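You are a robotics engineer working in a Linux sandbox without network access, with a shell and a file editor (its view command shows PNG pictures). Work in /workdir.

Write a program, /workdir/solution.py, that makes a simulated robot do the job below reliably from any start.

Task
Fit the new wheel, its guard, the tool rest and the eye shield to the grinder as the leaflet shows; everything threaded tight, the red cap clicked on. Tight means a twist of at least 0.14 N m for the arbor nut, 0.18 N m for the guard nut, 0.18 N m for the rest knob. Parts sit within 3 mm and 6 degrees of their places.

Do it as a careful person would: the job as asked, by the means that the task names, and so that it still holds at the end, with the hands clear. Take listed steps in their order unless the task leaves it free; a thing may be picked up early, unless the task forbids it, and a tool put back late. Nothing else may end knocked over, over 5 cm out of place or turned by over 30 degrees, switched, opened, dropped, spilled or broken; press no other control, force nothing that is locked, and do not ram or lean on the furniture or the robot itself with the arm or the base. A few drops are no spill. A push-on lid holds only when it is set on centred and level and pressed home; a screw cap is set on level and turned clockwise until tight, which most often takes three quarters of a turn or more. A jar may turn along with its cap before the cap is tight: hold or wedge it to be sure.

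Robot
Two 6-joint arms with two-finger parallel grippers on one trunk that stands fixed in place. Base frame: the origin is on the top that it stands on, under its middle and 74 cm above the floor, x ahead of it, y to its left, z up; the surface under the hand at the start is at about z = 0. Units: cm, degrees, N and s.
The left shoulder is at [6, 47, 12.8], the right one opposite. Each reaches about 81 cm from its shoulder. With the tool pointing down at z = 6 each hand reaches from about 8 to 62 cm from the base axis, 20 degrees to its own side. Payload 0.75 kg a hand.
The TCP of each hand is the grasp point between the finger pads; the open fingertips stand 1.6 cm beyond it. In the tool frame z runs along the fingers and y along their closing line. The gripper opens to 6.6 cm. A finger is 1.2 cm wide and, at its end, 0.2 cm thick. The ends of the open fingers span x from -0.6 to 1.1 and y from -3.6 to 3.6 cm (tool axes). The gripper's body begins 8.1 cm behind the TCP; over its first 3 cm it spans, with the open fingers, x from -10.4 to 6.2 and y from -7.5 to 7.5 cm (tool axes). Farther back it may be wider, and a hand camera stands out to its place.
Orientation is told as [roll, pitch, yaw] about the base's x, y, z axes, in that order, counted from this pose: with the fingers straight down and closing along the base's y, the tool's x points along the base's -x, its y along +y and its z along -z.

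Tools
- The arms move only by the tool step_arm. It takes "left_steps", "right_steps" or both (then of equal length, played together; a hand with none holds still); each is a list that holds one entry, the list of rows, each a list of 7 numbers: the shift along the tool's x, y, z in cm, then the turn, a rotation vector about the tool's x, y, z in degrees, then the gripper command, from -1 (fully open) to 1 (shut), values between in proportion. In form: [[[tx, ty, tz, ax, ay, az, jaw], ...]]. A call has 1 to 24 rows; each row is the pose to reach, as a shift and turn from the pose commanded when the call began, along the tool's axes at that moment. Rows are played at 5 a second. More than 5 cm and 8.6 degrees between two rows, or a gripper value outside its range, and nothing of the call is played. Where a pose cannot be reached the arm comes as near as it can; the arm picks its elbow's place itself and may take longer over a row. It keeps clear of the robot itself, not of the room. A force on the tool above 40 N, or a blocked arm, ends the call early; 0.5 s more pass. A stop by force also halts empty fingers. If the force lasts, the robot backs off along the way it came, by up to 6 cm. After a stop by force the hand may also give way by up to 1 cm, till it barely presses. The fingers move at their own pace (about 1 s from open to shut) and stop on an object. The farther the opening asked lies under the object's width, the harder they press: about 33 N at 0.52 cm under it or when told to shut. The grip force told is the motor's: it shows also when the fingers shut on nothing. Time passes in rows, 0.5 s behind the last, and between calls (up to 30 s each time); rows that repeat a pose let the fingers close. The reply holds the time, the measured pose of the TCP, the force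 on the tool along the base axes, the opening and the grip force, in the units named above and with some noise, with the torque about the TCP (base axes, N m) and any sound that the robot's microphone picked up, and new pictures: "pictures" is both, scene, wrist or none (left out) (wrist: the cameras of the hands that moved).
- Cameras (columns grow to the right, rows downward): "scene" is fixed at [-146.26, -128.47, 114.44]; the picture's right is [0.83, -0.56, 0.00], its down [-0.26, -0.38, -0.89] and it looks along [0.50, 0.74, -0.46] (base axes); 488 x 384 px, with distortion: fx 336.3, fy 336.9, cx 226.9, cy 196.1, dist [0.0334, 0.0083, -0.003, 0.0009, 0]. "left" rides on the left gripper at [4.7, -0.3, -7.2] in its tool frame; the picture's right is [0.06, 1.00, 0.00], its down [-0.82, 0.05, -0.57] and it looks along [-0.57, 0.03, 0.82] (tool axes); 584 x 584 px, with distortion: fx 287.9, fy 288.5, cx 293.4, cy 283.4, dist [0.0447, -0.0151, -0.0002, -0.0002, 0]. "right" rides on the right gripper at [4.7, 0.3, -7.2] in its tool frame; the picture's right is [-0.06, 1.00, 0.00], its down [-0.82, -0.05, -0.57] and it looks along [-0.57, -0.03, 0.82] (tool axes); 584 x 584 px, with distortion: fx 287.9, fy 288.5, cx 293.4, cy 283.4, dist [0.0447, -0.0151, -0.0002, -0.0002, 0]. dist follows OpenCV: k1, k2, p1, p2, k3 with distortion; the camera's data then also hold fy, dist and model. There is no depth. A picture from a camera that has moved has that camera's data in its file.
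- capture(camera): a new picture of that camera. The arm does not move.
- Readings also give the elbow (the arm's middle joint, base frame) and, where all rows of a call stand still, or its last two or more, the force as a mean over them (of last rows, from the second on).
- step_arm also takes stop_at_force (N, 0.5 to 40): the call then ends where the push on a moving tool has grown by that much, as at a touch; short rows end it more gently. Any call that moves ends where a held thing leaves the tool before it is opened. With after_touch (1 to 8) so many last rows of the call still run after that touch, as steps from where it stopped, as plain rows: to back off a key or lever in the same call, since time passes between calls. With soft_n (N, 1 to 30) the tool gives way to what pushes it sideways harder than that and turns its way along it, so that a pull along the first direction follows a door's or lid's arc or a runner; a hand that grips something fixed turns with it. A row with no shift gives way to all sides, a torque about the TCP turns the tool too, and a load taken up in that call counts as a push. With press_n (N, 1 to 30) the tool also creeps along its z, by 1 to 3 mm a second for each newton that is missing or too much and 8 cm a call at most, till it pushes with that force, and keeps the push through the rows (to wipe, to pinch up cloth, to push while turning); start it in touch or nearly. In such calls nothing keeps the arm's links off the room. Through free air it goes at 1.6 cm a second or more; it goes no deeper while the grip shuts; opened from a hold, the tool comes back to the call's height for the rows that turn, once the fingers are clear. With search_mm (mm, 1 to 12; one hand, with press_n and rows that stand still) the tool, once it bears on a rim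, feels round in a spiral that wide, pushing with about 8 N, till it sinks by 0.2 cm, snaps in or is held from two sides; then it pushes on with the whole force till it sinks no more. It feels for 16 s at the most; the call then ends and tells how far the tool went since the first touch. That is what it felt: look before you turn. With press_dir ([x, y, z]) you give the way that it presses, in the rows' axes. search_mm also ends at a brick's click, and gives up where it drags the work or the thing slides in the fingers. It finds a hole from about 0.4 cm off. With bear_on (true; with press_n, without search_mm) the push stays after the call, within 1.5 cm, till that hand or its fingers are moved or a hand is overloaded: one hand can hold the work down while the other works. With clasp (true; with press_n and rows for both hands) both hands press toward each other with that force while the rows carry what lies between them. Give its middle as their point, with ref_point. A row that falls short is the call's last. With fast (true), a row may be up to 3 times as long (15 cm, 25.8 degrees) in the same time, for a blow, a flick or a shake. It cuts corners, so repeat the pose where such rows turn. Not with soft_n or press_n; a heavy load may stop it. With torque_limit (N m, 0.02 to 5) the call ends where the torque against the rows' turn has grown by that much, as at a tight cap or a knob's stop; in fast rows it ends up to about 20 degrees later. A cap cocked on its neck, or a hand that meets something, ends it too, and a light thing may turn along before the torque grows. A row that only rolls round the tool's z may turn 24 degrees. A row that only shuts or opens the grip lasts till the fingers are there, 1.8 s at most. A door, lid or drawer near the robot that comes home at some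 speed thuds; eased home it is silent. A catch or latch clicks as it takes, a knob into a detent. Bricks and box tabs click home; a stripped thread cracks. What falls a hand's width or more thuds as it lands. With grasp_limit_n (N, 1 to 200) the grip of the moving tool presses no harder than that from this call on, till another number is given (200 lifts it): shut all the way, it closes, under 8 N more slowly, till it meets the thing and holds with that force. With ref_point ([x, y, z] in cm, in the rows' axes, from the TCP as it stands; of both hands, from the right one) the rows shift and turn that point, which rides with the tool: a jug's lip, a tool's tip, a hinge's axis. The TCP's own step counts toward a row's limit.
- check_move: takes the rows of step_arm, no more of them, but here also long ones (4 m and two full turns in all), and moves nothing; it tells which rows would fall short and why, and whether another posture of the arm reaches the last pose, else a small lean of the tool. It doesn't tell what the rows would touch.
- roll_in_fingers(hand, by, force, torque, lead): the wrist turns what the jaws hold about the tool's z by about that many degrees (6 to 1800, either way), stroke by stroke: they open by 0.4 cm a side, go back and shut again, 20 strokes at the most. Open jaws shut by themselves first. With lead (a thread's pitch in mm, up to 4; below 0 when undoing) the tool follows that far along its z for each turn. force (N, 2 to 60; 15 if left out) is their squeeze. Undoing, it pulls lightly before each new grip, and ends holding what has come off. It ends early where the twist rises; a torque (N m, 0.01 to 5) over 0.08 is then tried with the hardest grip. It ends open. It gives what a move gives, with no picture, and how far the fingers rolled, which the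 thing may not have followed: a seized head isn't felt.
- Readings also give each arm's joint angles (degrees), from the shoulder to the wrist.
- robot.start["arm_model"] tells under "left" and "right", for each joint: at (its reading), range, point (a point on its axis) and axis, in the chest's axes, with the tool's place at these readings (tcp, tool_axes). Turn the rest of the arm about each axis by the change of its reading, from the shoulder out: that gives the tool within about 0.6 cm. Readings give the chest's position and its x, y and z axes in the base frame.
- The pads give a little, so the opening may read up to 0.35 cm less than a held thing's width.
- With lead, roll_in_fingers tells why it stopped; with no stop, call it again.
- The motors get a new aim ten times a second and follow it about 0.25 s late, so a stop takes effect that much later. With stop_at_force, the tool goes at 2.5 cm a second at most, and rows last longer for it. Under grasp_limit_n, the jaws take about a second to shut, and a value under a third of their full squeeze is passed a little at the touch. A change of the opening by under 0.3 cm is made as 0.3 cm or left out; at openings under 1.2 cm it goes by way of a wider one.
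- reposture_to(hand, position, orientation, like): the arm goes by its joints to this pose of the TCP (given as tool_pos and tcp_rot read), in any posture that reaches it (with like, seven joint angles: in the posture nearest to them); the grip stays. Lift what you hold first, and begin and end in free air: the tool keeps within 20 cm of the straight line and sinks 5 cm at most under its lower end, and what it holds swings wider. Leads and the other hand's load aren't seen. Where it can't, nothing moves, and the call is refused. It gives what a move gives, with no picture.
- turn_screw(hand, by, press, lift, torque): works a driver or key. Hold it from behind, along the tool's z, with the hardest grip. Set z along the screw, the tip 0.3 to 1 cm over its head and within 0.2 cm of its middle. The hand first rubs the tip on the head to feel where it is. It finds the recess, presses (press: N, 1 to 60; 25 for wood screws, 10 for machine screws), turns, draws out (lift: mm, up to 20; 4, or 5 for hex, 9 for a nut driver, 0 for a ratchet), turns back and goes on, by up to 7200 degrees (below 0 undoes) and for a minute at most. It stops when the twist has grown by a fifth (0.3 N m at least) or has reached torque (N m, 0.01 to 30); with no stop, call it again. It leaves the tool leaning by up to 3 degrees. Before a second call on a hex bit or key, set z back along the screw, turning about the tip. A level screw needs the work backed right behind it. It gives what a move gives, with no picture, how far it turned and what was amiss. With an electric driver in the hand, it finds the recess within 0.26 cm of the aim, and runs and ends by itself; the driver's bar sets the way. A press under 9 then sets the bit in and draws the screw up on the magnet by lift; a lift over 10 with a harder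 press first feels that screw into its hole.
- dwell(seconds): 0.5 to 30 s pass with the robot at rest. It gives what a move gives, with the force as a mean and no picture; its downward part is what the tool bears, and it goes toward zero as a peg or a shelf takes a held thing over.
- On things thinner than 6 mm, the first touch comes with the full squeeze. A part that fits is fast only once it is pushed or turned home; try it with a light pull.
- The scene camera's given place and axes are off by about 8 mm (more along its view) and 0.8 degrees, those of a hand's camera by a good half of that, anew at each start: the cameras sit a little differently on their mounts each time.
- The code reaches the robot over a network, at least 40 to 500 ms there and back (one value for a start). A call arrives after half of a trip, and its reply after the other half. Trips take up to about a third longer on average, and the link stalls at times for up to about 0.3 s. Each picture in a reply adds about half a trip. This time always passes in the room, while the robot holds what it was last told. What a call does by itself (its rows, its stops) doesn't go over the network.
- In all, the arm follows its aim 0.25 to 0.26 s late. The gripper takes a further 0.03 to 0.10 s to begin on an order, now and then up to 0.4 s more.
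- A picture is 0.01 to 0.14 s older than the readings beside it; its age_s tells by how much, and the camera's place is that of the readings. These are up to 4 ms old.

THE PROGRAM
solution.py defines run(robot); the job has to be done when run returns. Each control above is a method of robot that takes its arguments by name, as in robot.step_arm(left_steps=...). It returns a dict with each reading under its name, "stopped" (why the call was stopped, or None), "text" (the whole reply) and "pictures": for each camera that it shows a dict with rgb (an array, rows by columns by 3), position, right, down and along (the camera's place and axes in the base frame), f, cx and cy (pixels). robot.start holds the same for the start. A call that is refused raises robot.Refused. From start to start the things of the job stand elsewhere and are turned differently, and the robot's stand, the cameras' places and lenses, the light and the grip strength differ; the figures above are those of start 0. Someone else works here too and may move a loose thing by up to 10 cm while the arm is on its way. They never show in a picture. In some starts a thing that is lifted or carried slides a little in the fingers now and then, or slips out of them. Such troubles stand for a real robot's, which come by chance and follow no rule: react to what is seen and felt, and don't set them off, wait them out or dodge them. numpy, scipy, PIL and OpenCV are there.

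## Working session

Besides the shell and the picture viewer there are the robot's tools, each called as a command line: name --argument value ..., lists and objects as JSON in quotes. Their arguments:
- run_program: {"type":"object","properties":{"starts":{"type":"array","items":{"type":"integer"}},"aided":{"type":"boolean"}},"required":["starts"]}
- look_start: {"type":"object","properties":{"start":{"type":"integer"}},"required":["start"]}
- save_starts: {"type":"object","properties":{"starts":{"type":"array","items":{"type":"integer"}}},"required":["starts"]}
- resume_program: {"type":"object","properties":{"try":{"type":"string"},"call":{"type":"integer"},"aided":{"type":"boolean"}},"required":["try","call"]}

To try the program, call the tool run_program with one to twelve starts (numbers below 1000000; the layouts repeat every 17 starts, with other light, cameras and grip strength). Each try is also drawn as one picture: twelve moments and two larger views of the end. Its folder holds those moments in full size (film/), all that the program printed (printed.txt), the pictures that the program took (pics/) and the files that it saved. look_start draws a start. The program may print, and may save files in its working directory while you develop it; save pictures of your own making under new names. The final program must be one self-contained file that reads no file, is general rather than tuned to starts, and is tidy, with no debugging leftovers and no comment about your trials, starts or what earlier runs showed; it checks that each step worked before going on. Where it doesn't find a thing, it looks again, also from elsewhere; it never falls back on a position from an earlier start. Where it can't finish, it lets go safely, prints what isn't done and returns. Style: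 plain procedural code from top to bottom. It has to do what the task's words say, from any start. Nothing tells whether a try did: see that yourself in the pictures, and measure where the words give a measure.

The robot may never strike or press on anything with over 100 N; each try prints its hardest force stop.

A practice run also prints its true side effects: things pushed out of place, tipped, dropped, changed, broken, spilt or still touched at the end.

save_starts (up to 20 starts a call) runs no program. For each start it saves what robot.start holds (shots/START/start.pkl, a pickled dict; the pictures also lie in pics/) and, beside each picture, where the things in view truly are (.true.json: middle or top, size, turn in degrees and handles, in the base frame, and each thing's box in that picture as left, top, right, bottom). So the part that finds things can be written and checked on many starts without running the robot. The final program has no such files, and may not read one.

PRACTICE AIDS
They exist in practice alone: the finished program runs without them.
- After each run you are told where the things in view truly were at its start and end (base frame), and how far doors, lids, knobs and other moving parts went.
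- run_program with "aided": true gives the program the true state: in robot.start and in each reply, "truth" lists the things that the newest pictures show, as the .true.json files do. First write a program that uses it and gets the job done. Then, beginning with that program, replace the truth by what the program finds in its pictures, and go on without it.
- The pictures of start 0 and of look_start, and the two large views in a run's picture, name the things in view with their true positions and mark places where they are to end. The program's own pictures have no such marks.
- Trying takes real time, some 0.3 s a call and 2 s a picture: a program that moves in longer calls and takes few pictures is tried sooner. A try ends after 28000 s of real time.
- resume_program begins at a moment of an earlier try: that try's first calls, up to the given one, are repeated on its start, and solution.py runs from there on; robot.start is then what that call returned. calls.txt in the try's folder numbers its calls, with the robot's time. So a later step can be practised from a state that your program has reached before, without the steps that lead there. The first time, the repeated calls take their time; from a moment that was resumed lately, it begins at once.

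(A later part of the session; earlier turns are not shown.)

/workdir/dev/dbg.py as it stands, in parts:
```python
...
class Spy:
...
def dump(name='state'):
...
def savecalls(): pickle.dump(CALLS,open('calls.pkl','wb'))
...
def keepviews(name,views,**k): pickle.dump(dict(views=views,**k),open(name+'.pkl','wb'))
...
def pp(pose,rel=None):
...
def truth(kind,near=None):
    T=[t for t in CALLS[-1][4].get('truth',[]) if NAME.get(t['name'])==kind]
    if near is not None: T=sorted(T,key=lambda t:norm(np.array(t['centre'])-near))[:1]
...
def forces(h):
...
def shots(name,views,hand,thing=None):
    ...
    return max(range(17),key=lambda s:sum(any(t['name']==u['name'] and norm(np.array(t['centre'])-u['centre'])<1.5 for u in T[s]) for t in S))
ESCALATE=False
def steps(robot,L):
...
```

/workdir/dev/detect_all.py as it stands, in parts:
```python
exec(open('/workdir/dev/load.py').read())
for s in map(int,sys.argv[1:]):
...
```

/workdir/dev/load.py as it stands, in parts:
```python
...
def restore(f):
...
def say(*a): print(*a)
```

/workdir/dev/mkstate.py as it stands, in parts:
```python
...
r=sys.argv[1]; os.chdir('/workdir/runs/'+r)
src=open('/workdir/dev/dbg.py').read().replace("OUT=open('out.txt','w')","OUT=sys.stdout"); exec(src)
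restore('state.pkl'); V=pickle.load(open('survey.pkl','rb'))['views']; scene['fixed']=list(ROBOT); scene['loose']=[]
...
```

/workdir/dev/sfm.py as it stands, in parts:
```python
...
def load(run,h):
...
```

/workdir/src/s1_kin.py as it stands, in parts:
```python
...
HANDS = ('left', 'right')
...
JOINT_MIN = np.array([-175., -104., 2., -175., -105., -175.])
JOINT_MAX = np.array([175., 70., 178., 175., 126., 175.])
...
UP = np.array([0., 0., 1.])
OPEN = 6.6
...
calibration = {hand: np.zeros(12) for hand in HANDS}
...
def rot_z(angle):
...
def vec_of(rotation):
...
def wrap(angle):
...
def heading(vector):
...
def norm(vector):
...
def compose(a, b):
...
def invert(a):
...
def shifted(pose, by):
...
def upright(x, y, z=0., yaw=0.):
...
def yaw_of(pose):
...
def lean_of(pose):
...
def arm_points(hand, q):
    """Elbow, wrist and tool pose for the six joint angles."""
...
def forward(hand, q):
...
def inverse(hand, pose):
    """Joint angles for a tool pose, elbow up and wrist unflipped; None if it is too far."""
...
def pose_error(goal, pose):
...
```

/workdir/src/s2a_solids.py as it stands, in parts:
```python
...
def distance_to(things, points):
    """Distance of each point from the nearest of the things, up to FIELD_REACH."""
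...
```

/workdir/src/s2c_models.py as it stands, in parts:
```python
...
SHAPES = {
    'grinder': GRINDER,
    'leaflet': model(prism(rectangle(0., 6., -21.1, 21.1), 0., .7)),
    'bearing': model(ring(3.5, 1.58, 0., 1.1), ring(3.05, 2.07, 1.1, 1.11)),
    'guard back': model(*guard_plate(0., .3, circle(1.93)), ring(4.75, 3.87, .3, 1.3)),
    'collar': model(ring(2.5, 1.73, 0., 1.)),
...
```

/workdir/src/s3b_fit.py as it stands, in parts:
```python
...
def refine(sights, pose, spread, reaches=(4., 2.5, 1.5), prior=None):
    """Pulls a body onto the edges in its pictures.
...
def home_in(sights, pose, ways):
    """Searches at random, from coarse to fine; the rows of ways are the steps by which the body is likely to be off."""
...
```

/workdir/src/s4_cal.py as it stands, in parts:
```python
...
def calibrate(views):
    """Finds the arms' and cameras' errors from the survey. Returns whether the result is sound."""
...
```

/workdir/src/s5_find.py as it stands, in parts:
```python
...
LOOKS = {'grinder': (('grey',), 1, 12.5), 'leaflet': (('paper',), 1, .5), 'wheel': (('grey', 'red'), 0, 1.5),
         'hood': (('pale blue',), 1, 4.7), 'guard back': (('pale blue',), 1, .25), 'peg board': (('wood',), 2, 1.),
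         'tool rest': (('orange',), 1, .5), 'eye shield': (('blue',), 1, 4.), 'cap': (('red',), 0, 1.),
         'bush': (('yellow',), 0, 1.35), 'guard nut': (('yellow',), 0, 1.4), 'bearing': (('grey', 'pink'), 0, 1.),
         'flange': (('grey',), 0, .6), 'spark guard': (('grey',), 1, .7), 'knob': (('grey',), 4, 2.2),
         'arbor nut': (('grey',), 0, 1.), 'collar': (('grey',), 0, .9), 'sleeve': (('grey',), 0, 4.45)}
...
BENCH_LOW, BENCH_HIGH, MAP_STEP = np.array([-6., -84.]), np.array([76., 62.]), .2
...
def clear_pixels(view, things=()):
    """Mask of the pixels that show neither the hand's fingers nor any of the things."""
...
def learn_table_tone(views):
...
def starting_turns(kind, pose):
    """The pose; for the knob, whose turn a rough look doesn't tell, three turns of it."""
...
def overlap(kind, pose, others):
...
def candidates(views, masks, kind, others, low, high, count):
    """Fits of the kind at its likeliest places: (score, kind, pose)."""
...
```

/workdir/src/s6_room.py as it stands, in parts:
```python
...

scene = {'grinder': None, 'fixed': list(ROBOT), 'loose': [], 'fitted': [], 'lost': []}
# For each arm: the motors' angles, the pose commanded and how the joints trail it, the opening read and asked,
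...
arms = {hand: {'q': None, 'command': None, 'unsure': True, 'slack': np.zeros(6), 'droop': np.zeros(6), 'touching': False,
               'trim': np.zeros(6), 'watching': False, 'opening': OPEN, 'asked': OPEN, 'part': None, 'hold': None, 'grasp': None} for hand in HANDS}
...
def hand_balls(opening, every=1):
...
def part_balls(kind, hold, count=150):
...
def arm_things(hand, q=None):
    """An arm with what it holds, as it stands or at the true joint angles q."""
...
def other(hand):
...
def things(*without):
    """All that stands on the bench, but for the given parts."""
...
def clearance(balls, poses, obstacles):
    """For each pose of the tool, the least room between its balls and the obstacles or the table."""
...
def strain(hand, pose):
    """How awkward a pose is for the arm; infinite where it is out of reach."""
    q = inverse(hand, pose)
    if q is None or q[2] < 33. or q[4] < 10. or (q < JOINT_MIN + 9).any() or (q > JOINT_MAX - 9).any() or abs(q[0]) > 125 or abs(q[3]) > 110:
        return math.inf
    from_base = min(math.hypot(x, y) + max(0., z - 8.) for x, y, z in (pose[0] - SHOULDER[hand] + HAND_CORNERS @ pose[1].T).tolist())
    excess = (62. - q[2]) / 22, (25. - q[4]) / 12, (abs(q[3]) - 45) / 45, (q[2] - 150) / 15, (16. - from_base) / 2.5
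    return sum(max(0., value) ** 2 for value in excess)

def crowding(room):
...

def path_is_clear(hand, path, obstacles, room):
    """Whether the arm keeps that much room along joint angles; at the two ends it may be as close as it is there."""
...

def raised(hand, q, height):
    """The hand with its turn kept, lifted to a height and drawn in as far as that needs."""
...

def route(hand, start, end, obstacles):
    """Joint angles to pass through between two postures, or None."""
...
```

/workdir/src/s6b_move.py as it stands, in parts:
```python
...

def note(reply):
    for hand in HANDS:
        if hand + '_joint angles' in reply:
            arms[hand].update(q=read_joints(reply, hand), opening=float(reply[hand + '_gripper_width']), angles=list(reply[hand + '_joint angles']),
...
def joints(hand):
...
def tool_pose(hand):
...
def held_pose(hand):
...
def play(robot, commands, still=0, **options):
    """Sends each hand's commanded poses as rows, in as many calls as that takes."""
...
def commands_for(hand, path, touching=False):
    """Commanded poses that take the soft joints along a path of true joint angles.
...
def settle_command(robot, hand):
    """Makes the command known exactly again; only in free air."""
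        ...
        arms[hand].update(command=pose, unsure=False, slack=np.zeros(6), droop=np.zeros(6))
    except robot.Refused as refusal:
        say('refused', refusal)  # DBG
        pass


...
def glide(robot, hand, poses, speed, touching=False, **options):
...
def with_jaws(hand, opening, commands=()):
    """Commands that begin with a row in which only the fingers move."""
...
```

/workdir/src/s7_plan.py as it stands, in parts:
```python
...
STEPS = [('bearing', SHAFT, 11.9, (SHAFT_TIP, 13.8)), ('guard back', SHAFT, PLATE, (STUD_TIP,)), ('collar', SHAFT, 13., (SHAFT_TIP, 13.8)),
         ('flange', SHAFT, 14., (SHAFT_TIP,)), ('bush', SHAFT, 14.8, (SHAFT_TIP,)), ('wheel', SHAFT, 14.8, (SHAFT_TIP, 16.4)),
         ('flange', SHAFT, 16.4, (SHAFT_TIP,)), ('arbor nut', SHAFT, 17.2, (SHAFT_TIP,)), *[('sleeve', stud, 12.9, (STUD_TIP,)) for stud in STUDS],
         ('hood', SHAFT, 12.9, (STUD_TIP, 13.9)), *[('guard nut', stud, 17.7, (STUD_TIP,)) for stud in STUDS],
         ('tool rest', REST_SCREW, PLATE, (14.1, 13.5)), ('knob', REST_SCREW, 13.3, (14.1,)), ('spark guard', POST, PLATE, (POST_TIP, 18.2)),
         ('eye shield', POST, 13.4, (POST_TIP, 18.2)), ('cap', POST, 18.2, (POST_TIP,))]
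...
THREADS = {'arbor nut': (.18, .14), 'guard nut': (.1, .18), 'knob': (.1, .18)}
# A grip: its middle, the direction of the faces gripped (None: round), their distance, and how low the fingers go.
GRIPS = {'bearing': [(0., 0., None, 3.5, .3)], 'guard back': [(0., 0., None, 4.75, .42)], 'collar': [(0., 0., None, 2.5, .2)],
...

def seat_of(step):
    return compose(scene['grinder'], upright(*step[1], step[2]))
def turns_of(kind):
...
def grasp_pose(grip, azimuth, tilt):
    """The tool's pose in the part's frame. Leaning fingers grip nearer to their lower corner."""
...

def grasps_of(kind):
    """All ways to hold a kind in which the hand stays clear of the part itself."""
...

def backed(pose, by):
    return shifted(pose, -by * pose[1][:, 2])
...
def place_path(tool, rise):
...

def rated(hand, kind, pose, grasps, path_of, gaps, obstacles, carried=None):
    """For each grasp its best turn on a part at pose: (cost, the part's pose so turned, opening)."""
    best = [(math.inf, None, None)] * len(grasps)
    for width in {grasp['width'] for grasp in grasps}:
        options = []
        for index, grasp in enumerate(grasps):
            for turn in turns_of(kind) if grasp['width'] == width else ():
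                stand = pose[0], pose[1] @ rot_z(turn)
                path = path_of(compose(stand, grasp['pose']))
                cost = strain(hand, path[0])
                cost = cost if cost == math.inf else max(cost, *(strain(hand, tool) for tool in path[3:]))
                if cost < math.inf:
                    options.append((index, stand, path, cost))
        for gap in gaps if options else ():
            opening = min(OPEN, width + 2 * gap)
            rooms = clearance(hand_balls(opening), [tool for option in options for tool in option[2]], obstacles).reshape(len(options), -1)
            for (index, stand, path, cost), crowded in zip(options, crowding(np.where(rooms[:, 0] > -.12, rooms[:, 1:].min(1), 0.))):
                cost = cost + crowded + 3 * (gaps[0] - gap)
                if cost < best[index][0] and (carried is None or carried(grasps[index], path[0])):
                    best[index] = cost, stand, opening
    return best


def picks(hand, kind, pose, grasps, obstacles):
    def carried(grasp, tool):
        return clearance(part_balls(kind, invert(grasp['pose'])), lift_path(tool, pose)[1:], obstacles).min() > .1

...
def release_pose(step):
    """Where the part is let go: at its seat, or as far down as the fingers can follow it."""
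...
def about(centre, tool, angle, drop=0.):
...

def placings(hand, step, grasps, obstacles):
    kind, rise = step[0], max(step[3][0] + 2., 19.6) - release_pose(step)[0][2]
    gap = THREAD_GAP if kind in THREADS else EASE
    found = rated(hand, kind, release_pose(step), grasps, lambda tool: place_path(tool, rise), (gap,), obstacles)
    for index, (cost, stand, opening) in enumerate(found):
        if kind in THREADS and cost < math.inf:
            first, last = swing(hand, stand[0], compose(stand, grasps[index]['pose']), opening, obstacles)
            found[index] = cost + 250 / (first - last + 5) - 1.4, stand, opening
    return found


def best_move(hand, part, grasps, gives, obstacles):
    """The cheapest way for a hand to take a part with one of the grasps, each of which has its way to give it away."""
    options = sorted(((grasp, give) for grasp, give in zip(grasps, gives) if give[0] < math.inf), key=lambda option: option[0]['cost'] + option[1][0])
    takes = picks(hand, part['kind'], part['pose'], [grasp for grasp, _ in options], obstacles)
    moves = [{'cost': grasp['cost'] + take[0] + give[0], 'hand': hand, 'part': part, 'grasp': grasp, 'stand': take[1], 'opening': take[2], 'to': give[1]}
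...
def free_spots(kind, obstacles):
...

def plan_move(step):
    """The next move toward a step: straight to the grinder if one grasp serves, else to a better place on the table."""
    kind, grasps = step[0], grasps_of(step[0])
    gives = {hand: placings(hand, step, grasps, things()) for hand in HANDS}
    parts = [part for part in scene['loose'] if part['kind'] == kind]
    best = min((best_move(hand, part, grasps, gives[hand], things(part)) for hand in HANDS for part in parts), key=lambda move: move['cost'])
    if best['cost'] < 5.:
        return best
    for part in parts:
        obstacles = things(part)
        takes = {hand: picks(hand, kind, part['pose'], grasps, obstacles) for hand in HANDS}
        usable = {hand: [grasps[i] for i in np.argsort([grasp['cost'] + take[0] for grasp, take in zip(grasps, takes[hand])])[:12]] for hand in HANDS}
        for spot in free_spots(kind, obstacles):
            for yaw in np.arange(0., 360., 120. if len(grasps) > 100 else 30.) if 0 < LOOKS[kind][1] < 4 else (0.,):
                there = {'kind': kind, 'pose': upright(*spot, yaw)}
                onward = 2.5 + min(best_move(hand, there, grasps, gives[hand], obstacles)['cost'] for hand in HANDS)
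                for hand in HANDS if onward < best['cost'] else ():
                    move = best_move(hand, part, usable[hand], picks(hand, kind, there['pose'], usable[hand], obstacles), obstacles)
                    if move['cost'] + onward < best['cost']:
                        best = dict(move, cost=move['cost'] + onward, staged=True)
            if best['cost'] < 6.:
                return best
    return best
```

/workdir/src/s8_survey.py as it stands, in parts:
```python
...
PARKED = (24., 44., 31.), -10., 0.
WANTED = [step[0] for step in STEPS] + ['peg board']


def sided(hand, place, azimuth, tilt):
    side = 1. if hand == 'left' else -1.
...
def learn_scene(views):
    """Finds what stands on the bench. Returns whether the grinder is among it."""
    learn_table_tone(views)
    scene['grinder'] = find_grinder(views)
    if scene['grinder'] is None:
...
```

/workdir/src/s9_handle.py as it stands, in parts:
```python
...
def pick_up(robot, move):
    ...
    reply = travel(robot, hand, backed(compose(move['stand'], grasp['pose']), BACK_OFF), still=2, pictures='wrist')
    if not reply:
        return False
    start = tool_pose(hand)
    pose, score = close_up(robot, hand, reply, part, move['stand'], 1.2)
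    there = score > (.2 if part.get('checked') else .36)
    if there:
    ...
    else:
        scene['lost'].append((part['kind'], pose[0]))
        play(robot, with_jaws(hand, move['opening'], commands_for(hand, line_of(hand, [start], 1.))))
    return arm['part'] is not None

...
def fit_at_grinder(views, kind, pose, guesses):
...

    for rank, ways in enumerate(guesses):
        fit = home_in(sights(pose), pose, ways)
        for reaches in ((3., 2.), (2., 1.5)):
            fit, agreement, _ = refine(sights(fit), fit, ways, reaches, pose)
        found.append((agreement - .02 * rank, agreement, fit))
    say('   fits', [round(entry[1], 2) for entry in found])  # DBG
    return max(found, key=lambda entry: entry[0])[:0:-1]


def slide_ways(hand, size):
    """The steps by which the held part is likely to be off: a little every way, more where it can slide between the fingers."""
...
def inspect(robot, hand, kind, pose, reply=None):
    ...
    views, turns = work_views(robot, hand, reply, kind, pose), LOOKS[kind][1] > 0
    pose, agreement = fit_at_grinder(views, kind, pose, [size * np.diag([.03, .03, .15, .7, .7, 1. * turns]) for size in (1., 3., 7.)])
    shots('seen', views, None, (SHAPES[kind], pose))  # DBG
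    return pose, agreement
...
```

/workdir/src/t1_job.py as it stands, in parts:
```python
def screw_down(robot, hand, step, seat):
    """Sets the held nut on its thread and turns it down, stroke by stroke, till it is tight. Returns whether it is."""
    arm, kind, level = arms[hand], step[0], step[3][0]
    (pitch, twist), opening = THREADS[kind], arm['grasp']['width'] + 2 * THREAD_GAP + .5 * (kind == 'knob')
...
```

```bash
cd /workdir; cp -r src /tmp/src_016; python - <<'E'
def sub(f,old,new):
    s=open(f).read(); assert s.count(old)==1,(f,old[:50],s.count(old)); open(f,'w').write(s.replace(old,new))
def between(f,a,b,new):
    s=open(f).read(); i=s.index(a); j=s.index(b,i) if b else len(s); open(f,'w').write(s[:i]+new+s[j:])
f='src/s6_room.py'
sub(f,"'fitted': [], 'lost': []}","'fitted': [], 'lost': [], 'heard': []}")
sub(f,"""    if q is None or q[2] < 33. or q[4] < 10. or (q < JOINT_MIN + 9).any() or (q > JOINT_MAX - 9).any() or abs(q[0]) > 125 or abs(q[3]) > 110:
        return math.inf
""","""    if q is None or q[2] < 33. or q[4] < 10. or abs(q[0]) > 125 or abs(q[3]) > 110:
        return math.inf
    if (np.abs(q - calibration[hand][:6] - (JOINT_MAX + JOINT_MIN) / 2) > (JOINT_MAX - JOINT_MIN) / 2 - 8).any():
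        return math.inf
""")
sub(f,"(q[2] - 150) / 15, (16. - from_base) / 2.5","(q[2] - 150) / 15, (abs(q[5]) - 145) / 15, (16. - from_base) / 2.5")
between(f,"def path_is_clear","def raised",'''def forearm_room(hand, postures, obstacles):
    return distance_to(obstacles, np.array([np.linspace(*arm_points(hand, q)[:2], 8) for q in postures])).min(1)


def room_along(hand, path, obstacles):
    """The tool's places along joint angles, and at each the room of the hand with its load and of the forearm's axis."""
    arm = arms[hand]
    postures = np.vstack([np.linspace(start, end, math.ceil(np.abs((end - start) * (1., 1., .8, .4, .4, .25)).max() / 1.5) + 2) for start, end in zip(path, path[1:])])
    poses, balls = [forward(hand, q) for q in postures], hand_balls(max(arm['opening'], arm['asked'] * (arm['part'] is None)), 3)
    if arm['part']:
        balls = np.vstack([balls, part_balls(arm['part']['kind'], arm['hold'])])
    return np.array([pose[0] for pose in poses]), np.c_[clearance(balls, poses, obstacles), forearm_room(hand, postures, obstacles)]


''')
between(f,"def route",None,'''def detour(hand, start, end, is_clear):
    """Grows random paths from both postures till two of them meet. Returns the whole path, or None."""
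    chance, trees = np.random.default_rng(0), ([[start]], [[end]])
    for attempt in range(400):
        growing, facing = trees[attempt % 2], trees[1 - attempt % 2]
        aim = start + (end - start) * chance.random() + chance.normal(size=6) * (18., 25., 25., 8., 25., 30.)
        path = min(growing, key=lambda path: norm(path[-1] - aim))
        q = path[-1] + (aim - path[-1]) * min(1., chance.uniform(8., 40.) / norm(aim - path[-1]))
        if strain(hand, forward(hand, q)) < math.inf and abs(q[5]) < 165 and q[4] > 10 and is_clear([path[-1], q]):
            growing.append(path + [q])
            rest = min(facing, key=lambda path: norm(path[-1] - q))
            if is_clear([q, rest[-1]]):
                return (path + [q] + rest[::-1])[::1 - 2 * (attempt % 2)]
    return None


def route(hand, start, end, obstacles):
    """Joint angles to pass through between two postures, or None. Near them the arm may be as close to things as it is there."""
    ends = [[values[0] for values in room_along(hand, [q, q], obstacles)] for q in (start, end)]

    def is_clear(path, room=.7):
        tips, found = room_along(hand, path, obstacles)
        near_ends = np.min([there - .15 + .25 * np.linalg.norm(tips - tip, axis=1)[:, None] for tip, there in ends], 0)
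        return bool((found >= np.minimum((room, 3.9), near_ends)).all())

    routes = [[start, end]]
    for height in (14., 24., 30., 36.):
        first, last = raised(hand, start, height), raised(hand, end, height)
        routes += [[start, last, end], [start, first, end], [start, first, last, end]]
    tucked = [np.array([q[0], -25., 100., 0., 85., q[5]]) for q in (start, end)]
    for height in (0., 24., 30.):
        routes.append([start, raised(hand, start, height), *tucked, raised(hand, end, height), end])
    for room in (1.7, .9):
        for path in routes:
            if is_clear(path, room):
                return path
    return detour(hand, start, end, is_clear)
''')
f='src/s6b_move.py'
sub(f,"def note(reply):\n","def note(reply):\n    scene['heard'] += re.findall('snap|click', str(reply.get('heard')))\n")
sub(f,"""    except robot.Refused as refusal:
        say('refused', refusal)  # DBG
        pass
""","""    except robot.Refused:
        say('refused')  # DBG
        arms[hand]['command'] = arms[hand]['command'] or pose
""")
f='src/s7_plan.py'
between(f,"# A grip: its middle","def seat_of",'''# A grip: its middle, the direction of the faces gripped (None: any), their distance, how low the fingers go, and what speaks against it.
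GRIPS = {'bearing': [(0., 0., None, 3.5, .3, 0.)], 'guard back': [(0., 0., None, 4.75, .42, 0.)], 'collar': [(0., 0., None, 2.5, .2, 0.)],
         'flange': [(0., 0., None, 4.4, .05, 0.)], 'bush': [(0., 0., None, 2.5, .45, 0.)], 'wheel': [(0., 3.7, 0., 5.1, .95, 0.)],
         'arbor nut': [(0., 0., None, 3., .25, 0.)], 'sleeve': [(0., 0., None, 1.3, 2.8, 0.)], 'hood': [(0., 0., None, 4.4, 4.95, 0.)],
         'guard nut': [(0., 0., None, 2.58, .38, 0.)], 'tool rest': [(.7, 3.985, 0., .47, 3.4, 0.)],
         'knob': [(0., 0., 45., 2.75, 1.2, 0.), (0., 0., None, 2.75, 1.2, 2.)], 'spark guard': [(1.75, -1.75, -45., .28, 2.5, 0.)],
         'eye shield': [(.15, 0., 0., 1.7, 3.3, 0.), (0., .15, 90., 1.7, 3.3, 0.), (-2.1, -1.76, 40., .3, 3., 1.5)], 'cap': [(0., 0., None, 1.7, .3, 0.)]}
TILTS, FINE_TILTS = (0., 10., 20., 30., 40., 50., -10., -20., -30.), np.arange(-40., 51., 5.)
TURN_STEP, BACK_OFF, EASE, THREAD_GAP = 12., 6., .25, .55
grasp_lists, failed_picks = {}, []


''')
between(f,"def grasps_of","def backed",'''def grasps_of(kind, cramped=False):
    """The ways to hold a kind in which the hand stays clear of the part itself; for a cramped place more of them, with less room to spare."""
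    if (kind, cramped) not in grasp_lists:
        grasps, repeats = grasp_lists.setdefault((kind, cramped), []), LOOKS[kind][1]
        for grip in GRIPS[kind]:
            any_side = np.arange(0., 360. / repeats, TURN_STEP) if repeats else np.arange(0., TURN_STEP, 4. if cramped else TURN_STEP)
            for azimuth in any_side if grip[2] is None else (grip[2], grip[2] + 180.):
                for tilt in FINE_TILTS if cramped else TILTS:
                    pose, balls = grasp_pose(grip, azimuth, tilt), hand_balls(min(OPEN, grip[3] + 1.))
                    balls[:, 3] *= balls[:, 2] < 0
                    if clearance(balls, [shifted(pose, 20 * UP)], [(SHAPES[kind], upright(0., 0., 20.))])[0] > -.03:
                        cost = (max(0., abs(tilt) - 10) / 22) ** 2 + .5 * (tilt < 0) + grip[5]
                        grasps.append({'pose': pose, 'width': grip[3], 'tilt': tilt, 'cost': cost, 'leeway': .3 * cramped})
    return grasp_lists[kind, cramped]


''')
between(f,"def rated","def picks",'''def rated(hand, kind, pose, grasps, path_of, gaps, obstacles, carried=None):
    """For each grasp its best turn on a part at pose: (cost, the part's pose so turned, opening)."""
    best = [(math.inf, None, None)] * len(grasps)
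    for width in {grasp['width'] for grasp in grasps}:
        options = []
        for index, grasp in enumerate(grasps):
            for turn in turns_of(kind) if grasp['width'] == width else ():
                stand = pose[0], pose[1] @ rot_z(turn)
                path = path_of(compose(stand, grasp['pose']))
                cost = strain(hand, path[0])
                cost = cost if cost == math.inf else max(cost, *(strain(hand, tool) for tool in path[3:]))
                if cost < math.inf:
                    cost += sum(4. for side, tool in failed_picks if side == hand and norm(pose_error(tool, path[0]) / (3., 3., 3., 25., 25., 25.)) < 1)
                    options.append((index, stand, path, cost))
        for gap in gaps if options else ():
            opening = min(OPEN, width + 2 * gap)
            rooms = clearance(hand_balls(opening), [tool for option in options for tool in option[2]], obstacles).reshape(len(options), -1) + grasps[0]['leeway']
            for (index, stand, path, cost), crowded in zip(options, crowding(np.where(rooms[:, 0] > -.12, rooms[:, 1:].min(1), 0.))):
                cost = cost + crowded + 3 * (gaps[0] - gap)
                if (cost < best[index][0] and forearm_room(hand, [inverse(hand, path[0])], obstacles)[0] > 3.9
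                        and (carried is None or carried(grasps[index], path[0]))):
                    best[index] = cost, stand, opening
    return best


''')
between(f,"def placings","def best_move",'''def placings(hand, step, grasps, obstacles):
    """For each grasp its best turn at the grinder. A nut is set on turned back, so that its first stroke is a long one."""
    kind, rise = step[0], max(step[3][0] + 2., 19.6) - release_pose(step)[0][2]
    gap = THREAD_GAP if kind in THREADS else EASE
    found = rated(hand, kind, release_pose(step), grasps, lambda tool: place_path(tool, rise), (gap,), obstacles)
    for index, (cost, stand, opening) in enumerate(found):
        if kind in THREADS and cost < math.inf:
            tool = compose(stand, grasps[index]['pose'])
            first, last = swing(hand, stand[0], tool, opening, obstacles)
            back = max(angle for angle in np.arange(0., .7 * first + 1., 6.) if angle == 0 or strain(hand, about(stand[0], tool, angle, -rise - 1.)) < 3.)
            found[index] = cost + 250 / (first - last + 5) - 1.4, (stand[0], rot_z(back) @ stand[1]), opening
    return found


''')
between(f,"def plan_move",None,'''def plan_move(step):
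    """The next move toward a step: straight to the grinder if one grasp serves, else to a better place on the table."""
    kind, grasps = step[0], grasps_of(step[0])
    gives = {hand: placings(hand, step, grasps, things()) for hand in HANDS}
    parts = [part for part in scene['loose'] if part['kind'] == kind]
    best = min((best_move(hand, part, grasps, gives[hand], things(part)) for hand in HANDS for part in parts), key=lambda move: move['cost'])
    for cramped, part in ((cramped, part) for cramped in (False, True) for part in parts):
        if best['cost'] < (math.inf if cramped else 5.):
            break
        obstacles, usable = things(part), {}
        for hand in HANDS:
            ways = grasps_of(kind, cramped)
            costs = np.array([way['cost'] + take[0] for way, take in zip(ways, picks(hand, kind, part['pose'], ways, obstacles))])
            usable[hand] = [ways[index] for index in np.argsort(costs)[:12] if costs[index] < math.inf]
        for spot in free_spots(kind, obstacles) if any(usable.values()) else ():
            for yaw in np.arange(0., 360., 120. if len(grasps) > 100 else 30.) if 0 < LOOKS[kind][1] < 4 else (0.,):
                there = {'kind': kind, 'pose': upright(*spot, yaw)}
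                onward = 2.5 + min(best_move(hand, there, grasps, gives[hand], obstacles)['cost'] for hand in HANDS)
                for hand in HANDS if onward < best['cost'] else ():
                    move = best_move(hand, part, usable[hand], picks(hand, kind, there['pose'], usable[hand], obstacles), obstacles)
                    if move['cost'] + onward < best['cost']:
                        best = dict(move, cost=move['cost'] + onward, staged=True)
            if best['cost'] < 6.:
                return best
    return best
''')
f='src/s8_survey.py'
s=open(f).read()
s=s.replace("WANTED = [step[0] for step in STEPS] + ['peg board']\n","WANTED = [step[0] for step in STEPS] + ['peg board']\n# Places that the grinder, the arms' feet or distance may keep from the survey.\nCORNERS = [(55., 0.), (6., 22.), (6., -22.), (54., -30.), (54., 30.), (20., -64.), (42., -62.), (26., 48.)]\n")
s+='''

def search_bench(robot, kind):
    """Looks the whole bench over again for a part, then closely at what resembles it and into the corners. Returns whether it is found."""
    if not all([park(robot, hand) for hand in HANDS]):
        return False
    views = survey(robot)
    likely = candidates(views, [clear_pixels(view, things()) for view in views], kind, things(), BENCH_LOW, BENCH_HIGH, 12)
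    likely = [pose[0] for score, _, pose in sorted(likely, key=lambda entry: -entry[0]) if score > .25 and not overlap(kind, pose, things())]
    keepviews(f'bench{len(CALLS)}', views)  # DBG
    return any(search_near(robot, kind, np.array(spot)) for spot in likely[:3] + CORNERS)
'''
open(f,'w').write(s)
f='src/s9_handle.py'
sub(f,"""    for rank, ways in enumerate(guesses):
        fit = home_in(sights(pose), pose, ways)
        for reaches in ((3., 2.), (2., 1.5)):
            fit, agreement, _ = refine(sights(fit), fit, ways, reaches, pose)
        found.append((agreement - .02 * rank, agreement, fit))
""","""    for rank, ways in enumerate(guesses):
        for start in starting_turns(kind, pose):
            spread = np.vstack([ways, np.r_[0, 0, 0, 9. * UP]]) if kind == 'knob' else ways
            fit = home_in(sights(start), start, spread)
            for reaches in ((3., 2.), (2., 1.5)):
                fit, agreement, _ = refine(sights(fit), fit, spread, reaches, start)
            if kind == 'knob':
                fit = fit[0], fit[1] @ rot_z(yaw_of(pose) - yaw_of(fit))
            found.append((agreement - .02 * rank, agreement, fit))
""")
sub(f,"""    pose, agreement = fit_at_grinder(views, kind, pose, [size * np.diag([.03, .03, .15, .7, .7, 1. * turns]) for size in (1., 3., 7.)])
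""","""    guesses = [size * np.diag([.03, .03, .15, .7, .7, 1. * turns]) for size in (1., 3., 7.)]
    pose, agreement = fit_at_grinder(views, kind, pose, [np.diag([.025, .025, .2, .2, .2, 0.])] if kind in THREADS else guesses)
""")
sub(f,"""    if not reply:
        return False
    start = tool_pose(hand)
""","""    if not reply:
        failed_picks.append((hand, compose(move['stand'], grasp['pose'])))
        return False
    start = tool_pose(hand)
""")
sub(f,"""        scene['lost'].append((part['kind'], pose[0]))
        play(robot, with_jaws(hand, move""","""        scene['lost'].append((part['kind'], pose[0]))
        failed_picks.extend([(hand, compose(pose, grasp['pose']))] * there)
        play(robot, with_jaws(hand, move""")
between('src/t1_job.py',"\n\ndef screw_down",None,'''

def start_thread(robot, hand, step, seat, radius):
    """Sets the held nut on the tip of its thread. Returns whether it is seen to sit there."""
    sink(robot, hand, seat, step[3][0] + .45, .3, 0.)
    if arms[hand]['part']:
        reply = sink(robot, hand, seat, step[3][0] - .35, .05, .8 * radius, still=1, pictures='wrist')
    if not arms[hand]['part']:
        return False
    agreement, _ = measure_held(robot, hand, reply)
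    off = pose_error(held_pose(hand), at_height(seat, step[3][0]))
    return agreement > SEEN and norm(off[:2]) < .2 and off[2] < .08 and norm(off[3:5]) < 4.


def screw_down(robot, hand, step, seat):
    """Turns the nut down its thread, stroke by stroke, and then against a rising twist. Returns whether it is tight.

    A weak grip slips soon after the twist asked for, so the last strokes each take the nut a little differently.
    """
    arm, kind, centre = arms[hand], step[0], seat[0]
    (pitch, twist), opening = THREADS[kind], arm['grasp']['width'] + 2 * THREAD_GAP
    park(robot, other(hand))
    level, felt, last_strokes = step[3][0] - .15, 0., 0
    tool = tool_for(hand, at_height(seat, level - .15))
    first, last = swing(hand, centre, compose(seat, arm['grasp']['pose']), opening, things())
    middle, angle = heading(tool[1][:, 1]) + (first + last) / 2, last
    say('swing', first, last)  # DBG
    for stroke in range(90):
        limit = max(twist + .01, felt + .06)
        limit = felt + .05 if LADDER and last_strokes else limit  # DBG
        turn = commands_for(hand, arc(hand, centre, tool, angle, -pitch * angle / 360), True)
        turn = commands_for(hand, [inverse(hand, about(centre, tool, a)) for a in np.linspace(0, -50, 22)], True) if LADDER and last_strokes else turn  # DBG
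        held_back = 'torque' in (play(robot, with_jaws(hand, 0., turn), torque_limit=limit)['stopped'] or '')
        if not arm['part']:
            return False
        say(' turned', stroke, round(level, 2), round(limit, 2), held_back, round(wrap(heading(tool_pose(hand)[1][:, 1]) - heading(tool[1][:, 1]))), forces(hand), truth(kind, seat[0]))  # DBG
        level = max(centre[2], level + pitch * angle / 360 * (not held_back))
        last_strokes += bool(felt) or level < centre[2] + .01
        angle = max(last - first, -75.) if last_strokes else last - first
        begin = first - (first - last + angle) * (.38 * last_strokes % 1)
        tool = about(centre, compose(at_height(seat, level), arm['grasp']['pose']), begin)
        tool = shifted(tool, (0., -.22, .22)[last_strokes % 3 * (not LADDER)] * np.cross(tool[1][:, 1], UP))
        back = wrap(heading(tool[1][:, 1]) - middle) - wrap(heading(tool_pose(hand)[1][:, 1]) - middle)
        looking = stroke % 4 == 0 or held_back and not felt
        path = commands_for(hand, arc(hand, centre, about(centre, tool, -back), back, 0.))
        reply = play(robot, with_jaws(hand, opening, path), **({'still': 1, 'pictures': 'wrist'} if looking else {}))
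        if looking:
            pose, agreement = inspect(robot, hand, kind, at_height(seat, level), reply)
            say(' nut', round(agreement, 2), pp(pose, seat))  # DBG
            level = float(np.clip(pose[0][2], centre[2], step[3][0] - .15)) if agreement > SEEN else level
        felt = limit if held_back and level < centre[2] + .15 else felt
        if felt > twist + .12 + .12 * LADDER or last_strokes >= (14 + 10 * LADDER if felt > twist else 36):
            break
        for _ in range(2):
            if norm(tool_pose(hand)[0] - tool[0]) > .2:
                say('  off', tool_pose(hand)[0] - tool[0])  # DBG
                glide(robot, hand, [tool], .2)
    say('felt', felt)  # DBG
    return felt > twist


def press_home(robot, hand, step, seat, radius):
    """Pushes the held cap onto the post, harder and harder. Returns whether it is heard to snap on."""
    scene['heard'].clear()
    sink(robot, hand, seat, step[3][0] + .45, .3, 0.)
    for depth, share in ((.45, 1.), (.9, .5), (1.3, 0.), (1.7, 0.), (2., 0.)):
        if arms[hand]['part'] and not scene['heard']:
            sink(robot, hand, seat, step[3][0] - depth, .06, share * radius)
    return bool(scene['heard'])


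# ----------------------------------------------------------------------------- the job

def is_seated(kind, pose, seat):
    off = pose_error(pose, seat)
    return norm(off[:2]) < .3 and off[2] > -.3 and highest_hole(kind, pose) < seat[0][2] + .25 and norm(off[3:5]) < 4.5


def fit_held(robot, hand, step, seat):
    """Sets the held part on its pin, lets go and looks at it. Returns whether it sits fast in its place."""
    arm, kind, part = arms[hand], step[0], arms[hand]['part']
    set_on = start_thread if kind in THREADS else press_home if kind == 'cap' else lower
    for attempt in range(6):
        if not arm['part'] or not aim(robot, hand, step, seat):
            return False
        down = set_on(robot, hand, step, seat, .11 + .025 * attempt)
        say('down', down)  # DBG
        if arm['part'] and not down:
            continue
        fast = down and screw_down(robot, hand, step, seat) if kind in THREADS else down or kind != 'cap'
        if not arm['part']:
            scene['lost'].pop()
        reply = let_go(robot, hand, THREAD_GAP if kind in THREADS else EASE, still=2, pictures='wrist')
        pose, agreement = inspect(robot, hand, kind, seat, reply)
        say('seen', round(agreement, 2), pp(pose, seat), truth(kind, seat[0]))  # DBG
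        if fast and agreement > SEEN and is_seated(kind, pose, seat):
            scene['fitted'].append({'kind': kind, 'pose': seat})
            return True
        if agreement < SEEN or norm((pose[0] - seat[0])[:2]) > .6:
            scene['lost'].append((kind, seat[0]))
            return False
        if kind in THREADS and down:
            return False
        glide(robot, hand, [backed(compose(pose, arm['grasp']['pose']), 2.2)], .7)
        grip(robot, hand, part, arm['grasp'], pose)
    return False


def do_step(robot, step):
    """Fetches a part and fits it, finding it again if it has moved or slipped. Returns whether it is fitted."""
    kind = step[0]
    failed_picks.clear()
    for _ in range(9):
        while scene['lost']:
            search_near(robot, *scene['lost'].pop())
        if all(part['kind'] != kind for part in scene['loose']) and not search_bench(robot, kind):
            return False
        move = plan_move(step)
        if move['cost'] == math.inf:
            say('no plan')  # DBG
            return False
        hand = move['hand']
        say('=====', kind, round(move['cost'], 2), hand, move['grasp']['tilt'], pp(move['stand']), move.get('staged', ''), round(time.time() - T0), round(time.process_time()))  # DBG
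        park(robot, other(hand))
        if not pick_up(robot, move):
            continue
        say('picked', forces(hand), pp(arms[hand]['hold'], invert(move['grasp']['pose'])))  # DBG
        seat = seat_of(step)[0], move['to'][1]
        if move.get('staged'):
            put_down(robot, hand, move['to'], invert(arms[hand]['hold']))
        elif bring(robot, hand, step, seat) and fit_held(robot, hand, step, seat):
            return True
        elif not arms[hand]['part'] and not scene['lost']:
            return False
        if arms[hand]['part'] and not set_aside(robot, hand) and arms[hand]['part']:
            return False
    return False


def clear_hands(robot):
    """Sets down whatever is still held and takes both arms away from the work."""
    for hand in HANDS:
        if arms[hand]['part']:
            set_aside(robot, hand)
    for hand in HANDS + HANDS[:1]:
        park(robot, hand)


def run(robot):
    robot = Spy(robot)  # DBG
    note(robot.start)
    for hand in HANDS:
        settle_command(robot, hand)
    if not any(calibrate(views) and learn_scene(views) for views in (survey(robot) for _ in range(3))):
        print('Not done: the grinder was not found, so nothing is fitted.')
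        return
    started(robot)  # DBG
    done = 0
    clear_hands(robot)
    while done < len(STEPS) and do_step(robot, STEPS[done]):
        finished(done)  # DBG
        done += 1
    clear_hands(robot)
    savecalls()  # DBG
    print('All parts are fitted.' if done == len(STEPS) else 'Not done: ' + ', '.join(step[0] for step in STEPS[done:]) + '.')
''')
f='dev/dbg.py'
s=open(f).read(); s=s[:s.index('ESCALATE=False')]+'''LADDER=False
def started(robot):
    global LADDER
    W=list(WANTED); [W.remove(p['kind']) for p in scene['loose'] if p['kind'] in W]; say('missing',W,len(scene['fixed']),round(time.time()-T0)); dump()
    LADDER=int(os.getcwd().split('start')[-1]) in LADDERS
LADDERS=()
def finished(i): say('STEP',i,STEPS[i][0]); dump(f'after{i}'); savecalls()
'''
s=s.replace("for t in CALLS[-1][4].get('truth',[])","for t in CALLS[-1][4].get('truth') or []")
open(f,'w').write(s)
E
sed -i "s/    return views\n\n\ndef find_grinder/XX/" src/s8_survey.py; python - <<'E'
f='/workdir/src/s8_survey.py'; s=open(f).read()
s=s.replace("    learn_table_tone(views)\n","    keepviews('survey', views)  # DBG\n    learn_table_tone(views)\n"); open(f,'w').write(s)
f='/workdir/dev/load.py'; s=open(f).read()
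s+="def keepviews(*a,**k): pass\ndef shots(*a,**k): pass\ndef truth(*a): return ''\ndef forces(*a): return ''\nLADDER=False; CALLS=[]\ndef pp(pose,rel=None):\n    if rel is not None: return f'{pose[0]-rel[0]} rot {vec_of(pose[1]@rel[1].T).round(1)}'\n    return f'{pose[0]} l{lean_of(pose):.1f} y{yaw_of(pose):.0f}'\n"; open(f,'w').write(s)
E
cat > /tmp/d8.py <<'E'
exec(open('/workdir/dev/load.py').read())
restore('/workdir/runs/016_start6/after17.pkl')
h='right'; t=time.time(); print(np.array(route(h,joints(h),inverse(h,sided(h,*PARKED)),things()+arm_things(other(h)))),time.time()-t)
for f in ['016_start1/seen053','016_start1/seen062','016_start1/seen071','016_start1/seen079','016_start0/seen059','016_start0/seen068','016_start0/seen077','016_start0/seen083','016_start5/seen138','016_start5/seen162','016_start5/seen170','016_start3/seen234','016_start3/seen266']:
    d=pickle.load(open('/workdir/runs/'+f+'.pkl','rb')); scene['fitted']=d['fitted']; scene['grinder']=d['grinder']; arms.update(d['arms']); calibration.update(d['cal']); t=time.time()
    seat=seat_of(STEPS[16 if d['kind']=='knob' else 12]); say=lambda *a:None
    p,a=fit_at_grinder(d['views'],d['kind'],seat,[np.diag([.025,.025,.2,.2,.2,0])]); print(f,round(a,2),pp(p,seat),round(time.time()-t,2))
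E
python /tmp/d8.py; export OMP_NUM_THREADS=1 OPENBLAS_NUM_THREADS=1; (python /tmp/t5.py 0 1 2 3 4 5 6 7 8 > /tmp/da.txt 2>&1 &) ; python /tmp/t5.py 9 10 11 12 13 14 15 16 > /tmp/db.txt 2>&1; sleep 45; cat /tmp/da.txt /tmp/db.txt
```

```text
[[ 83.97  39.55  60.11  -5.39  49.82  11.28]
 [ 83.73  36.62  70.47  -8.58  53.11  26.81]
 [ 44.74 -13.19  80.65  -4.74  76.52  20.12]
 [ 35.99  -9.08  89.26  -3.92  90.79   1.85]
 [ 23.64 -24.98  83.71  -5.33  96.64 -15.71]
 [ 12.15 -26.86  98.25  -5.04 100.48  -8.2 ]
 [  9.46 -30.82 102.65   0.   108.17  -0.54]] 0.44298791885375977
016_start1/seen053 0.75 [-0.05  0.05  0.59] rot [-0.1 -0.2 -0. ] 0.23
016_start1/seen062 0.76 [-0.05  0.04  0.44] rot [-0.1 -0.2 -0. ] 0.22
016_start1/seen071 0.75 [-0.05  0.04  0.25] rot [-0.1 -0.1  0. ] 0.24
016_start1/seen079 0.74 [-0.06  0.03  0.1 ] rot [-0.1 -0.2 -0. ] 0.23
016_start0/seen059 0.83 [-0.02  0.06  0.6 ] rot [-0.1 -0.1 -0. ] 0.23
016_start0/seen068 0.78 [-0.    0.07  0.41] rot [-0.1 -0.1  0. ] 0.24
016_start0/seen077 0.77 [-0.03  0.07  0.25] rot [-0.2 -0.2 -0. ] 0.24
016_start0/seen083 0.7 [ 0.01 -0.01  0.15] rot [-0.   0.1  0. ] 0.23
016_start5/seen138 0.74 [-0.01 -0.03  0.52] rot [-0.  0. -0.] 0.06
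016_start5/seen162 0.77 [-0.   -0.03  0.1 ] rot [ 0. -0.  0.] 0.05
016_start5/seen170 0.83 [-0.   -0.05 -0.02] rot [ 0.1  0.1 -0. ] 0.05
016_start3/seen234 0.71 [ 0.01 -0.03  0.02] rot [0.1 0.  0. ] 0.07
016_start3/seen266 0.75 [-0.   -0.02  0.07] rot [ 0. -0.  0.] 0.07
0 | 19 | arbor nut:l40/7.1 | spark guard>r10/4.2
1 | 21 | wheel>l10/5.2
2 | 26 | spark guard>l-25/6.8
3 | 17 | spark guard>r20/5.2
4 | 21 | knob>l50/8.6(6s) | spark guard>r-20/5.3
5 | 22 | spark guard>r10/3.4
6 | 21 | sleeve:r-30/4.1 | spark guard>r0/3.4
7 | 19 | spark guard>r-30/6.7
8 | 24 | hood:r-20/4.8 | spark guard>r-30/6.2 | cap>r45/7.5(11s)
9 | 22 | spark guard>r10/3.7
10 | 15 | sleeve:r40/5.5 | spark guard>r0/3.3
11 | 21 | guard nut:l50/5.5 | spark guard>r20/5.6
12 | 31 | knob>l50/8.1(12s) | spark guard>l-30/4.8
13 | 31 | collar:r50/5.2
14 | 21 | guard back>l10/4.6
15 | 12 | spark guard>r0/4.5
16 | 15 | tool rest>r0/5.3 | spark guard>r-30/6.5Traceback (most recent call last):
  File "<stdin>", line 223, in <module>
  File "<stdin>", line 4, in between
ValueError: substring not found
```

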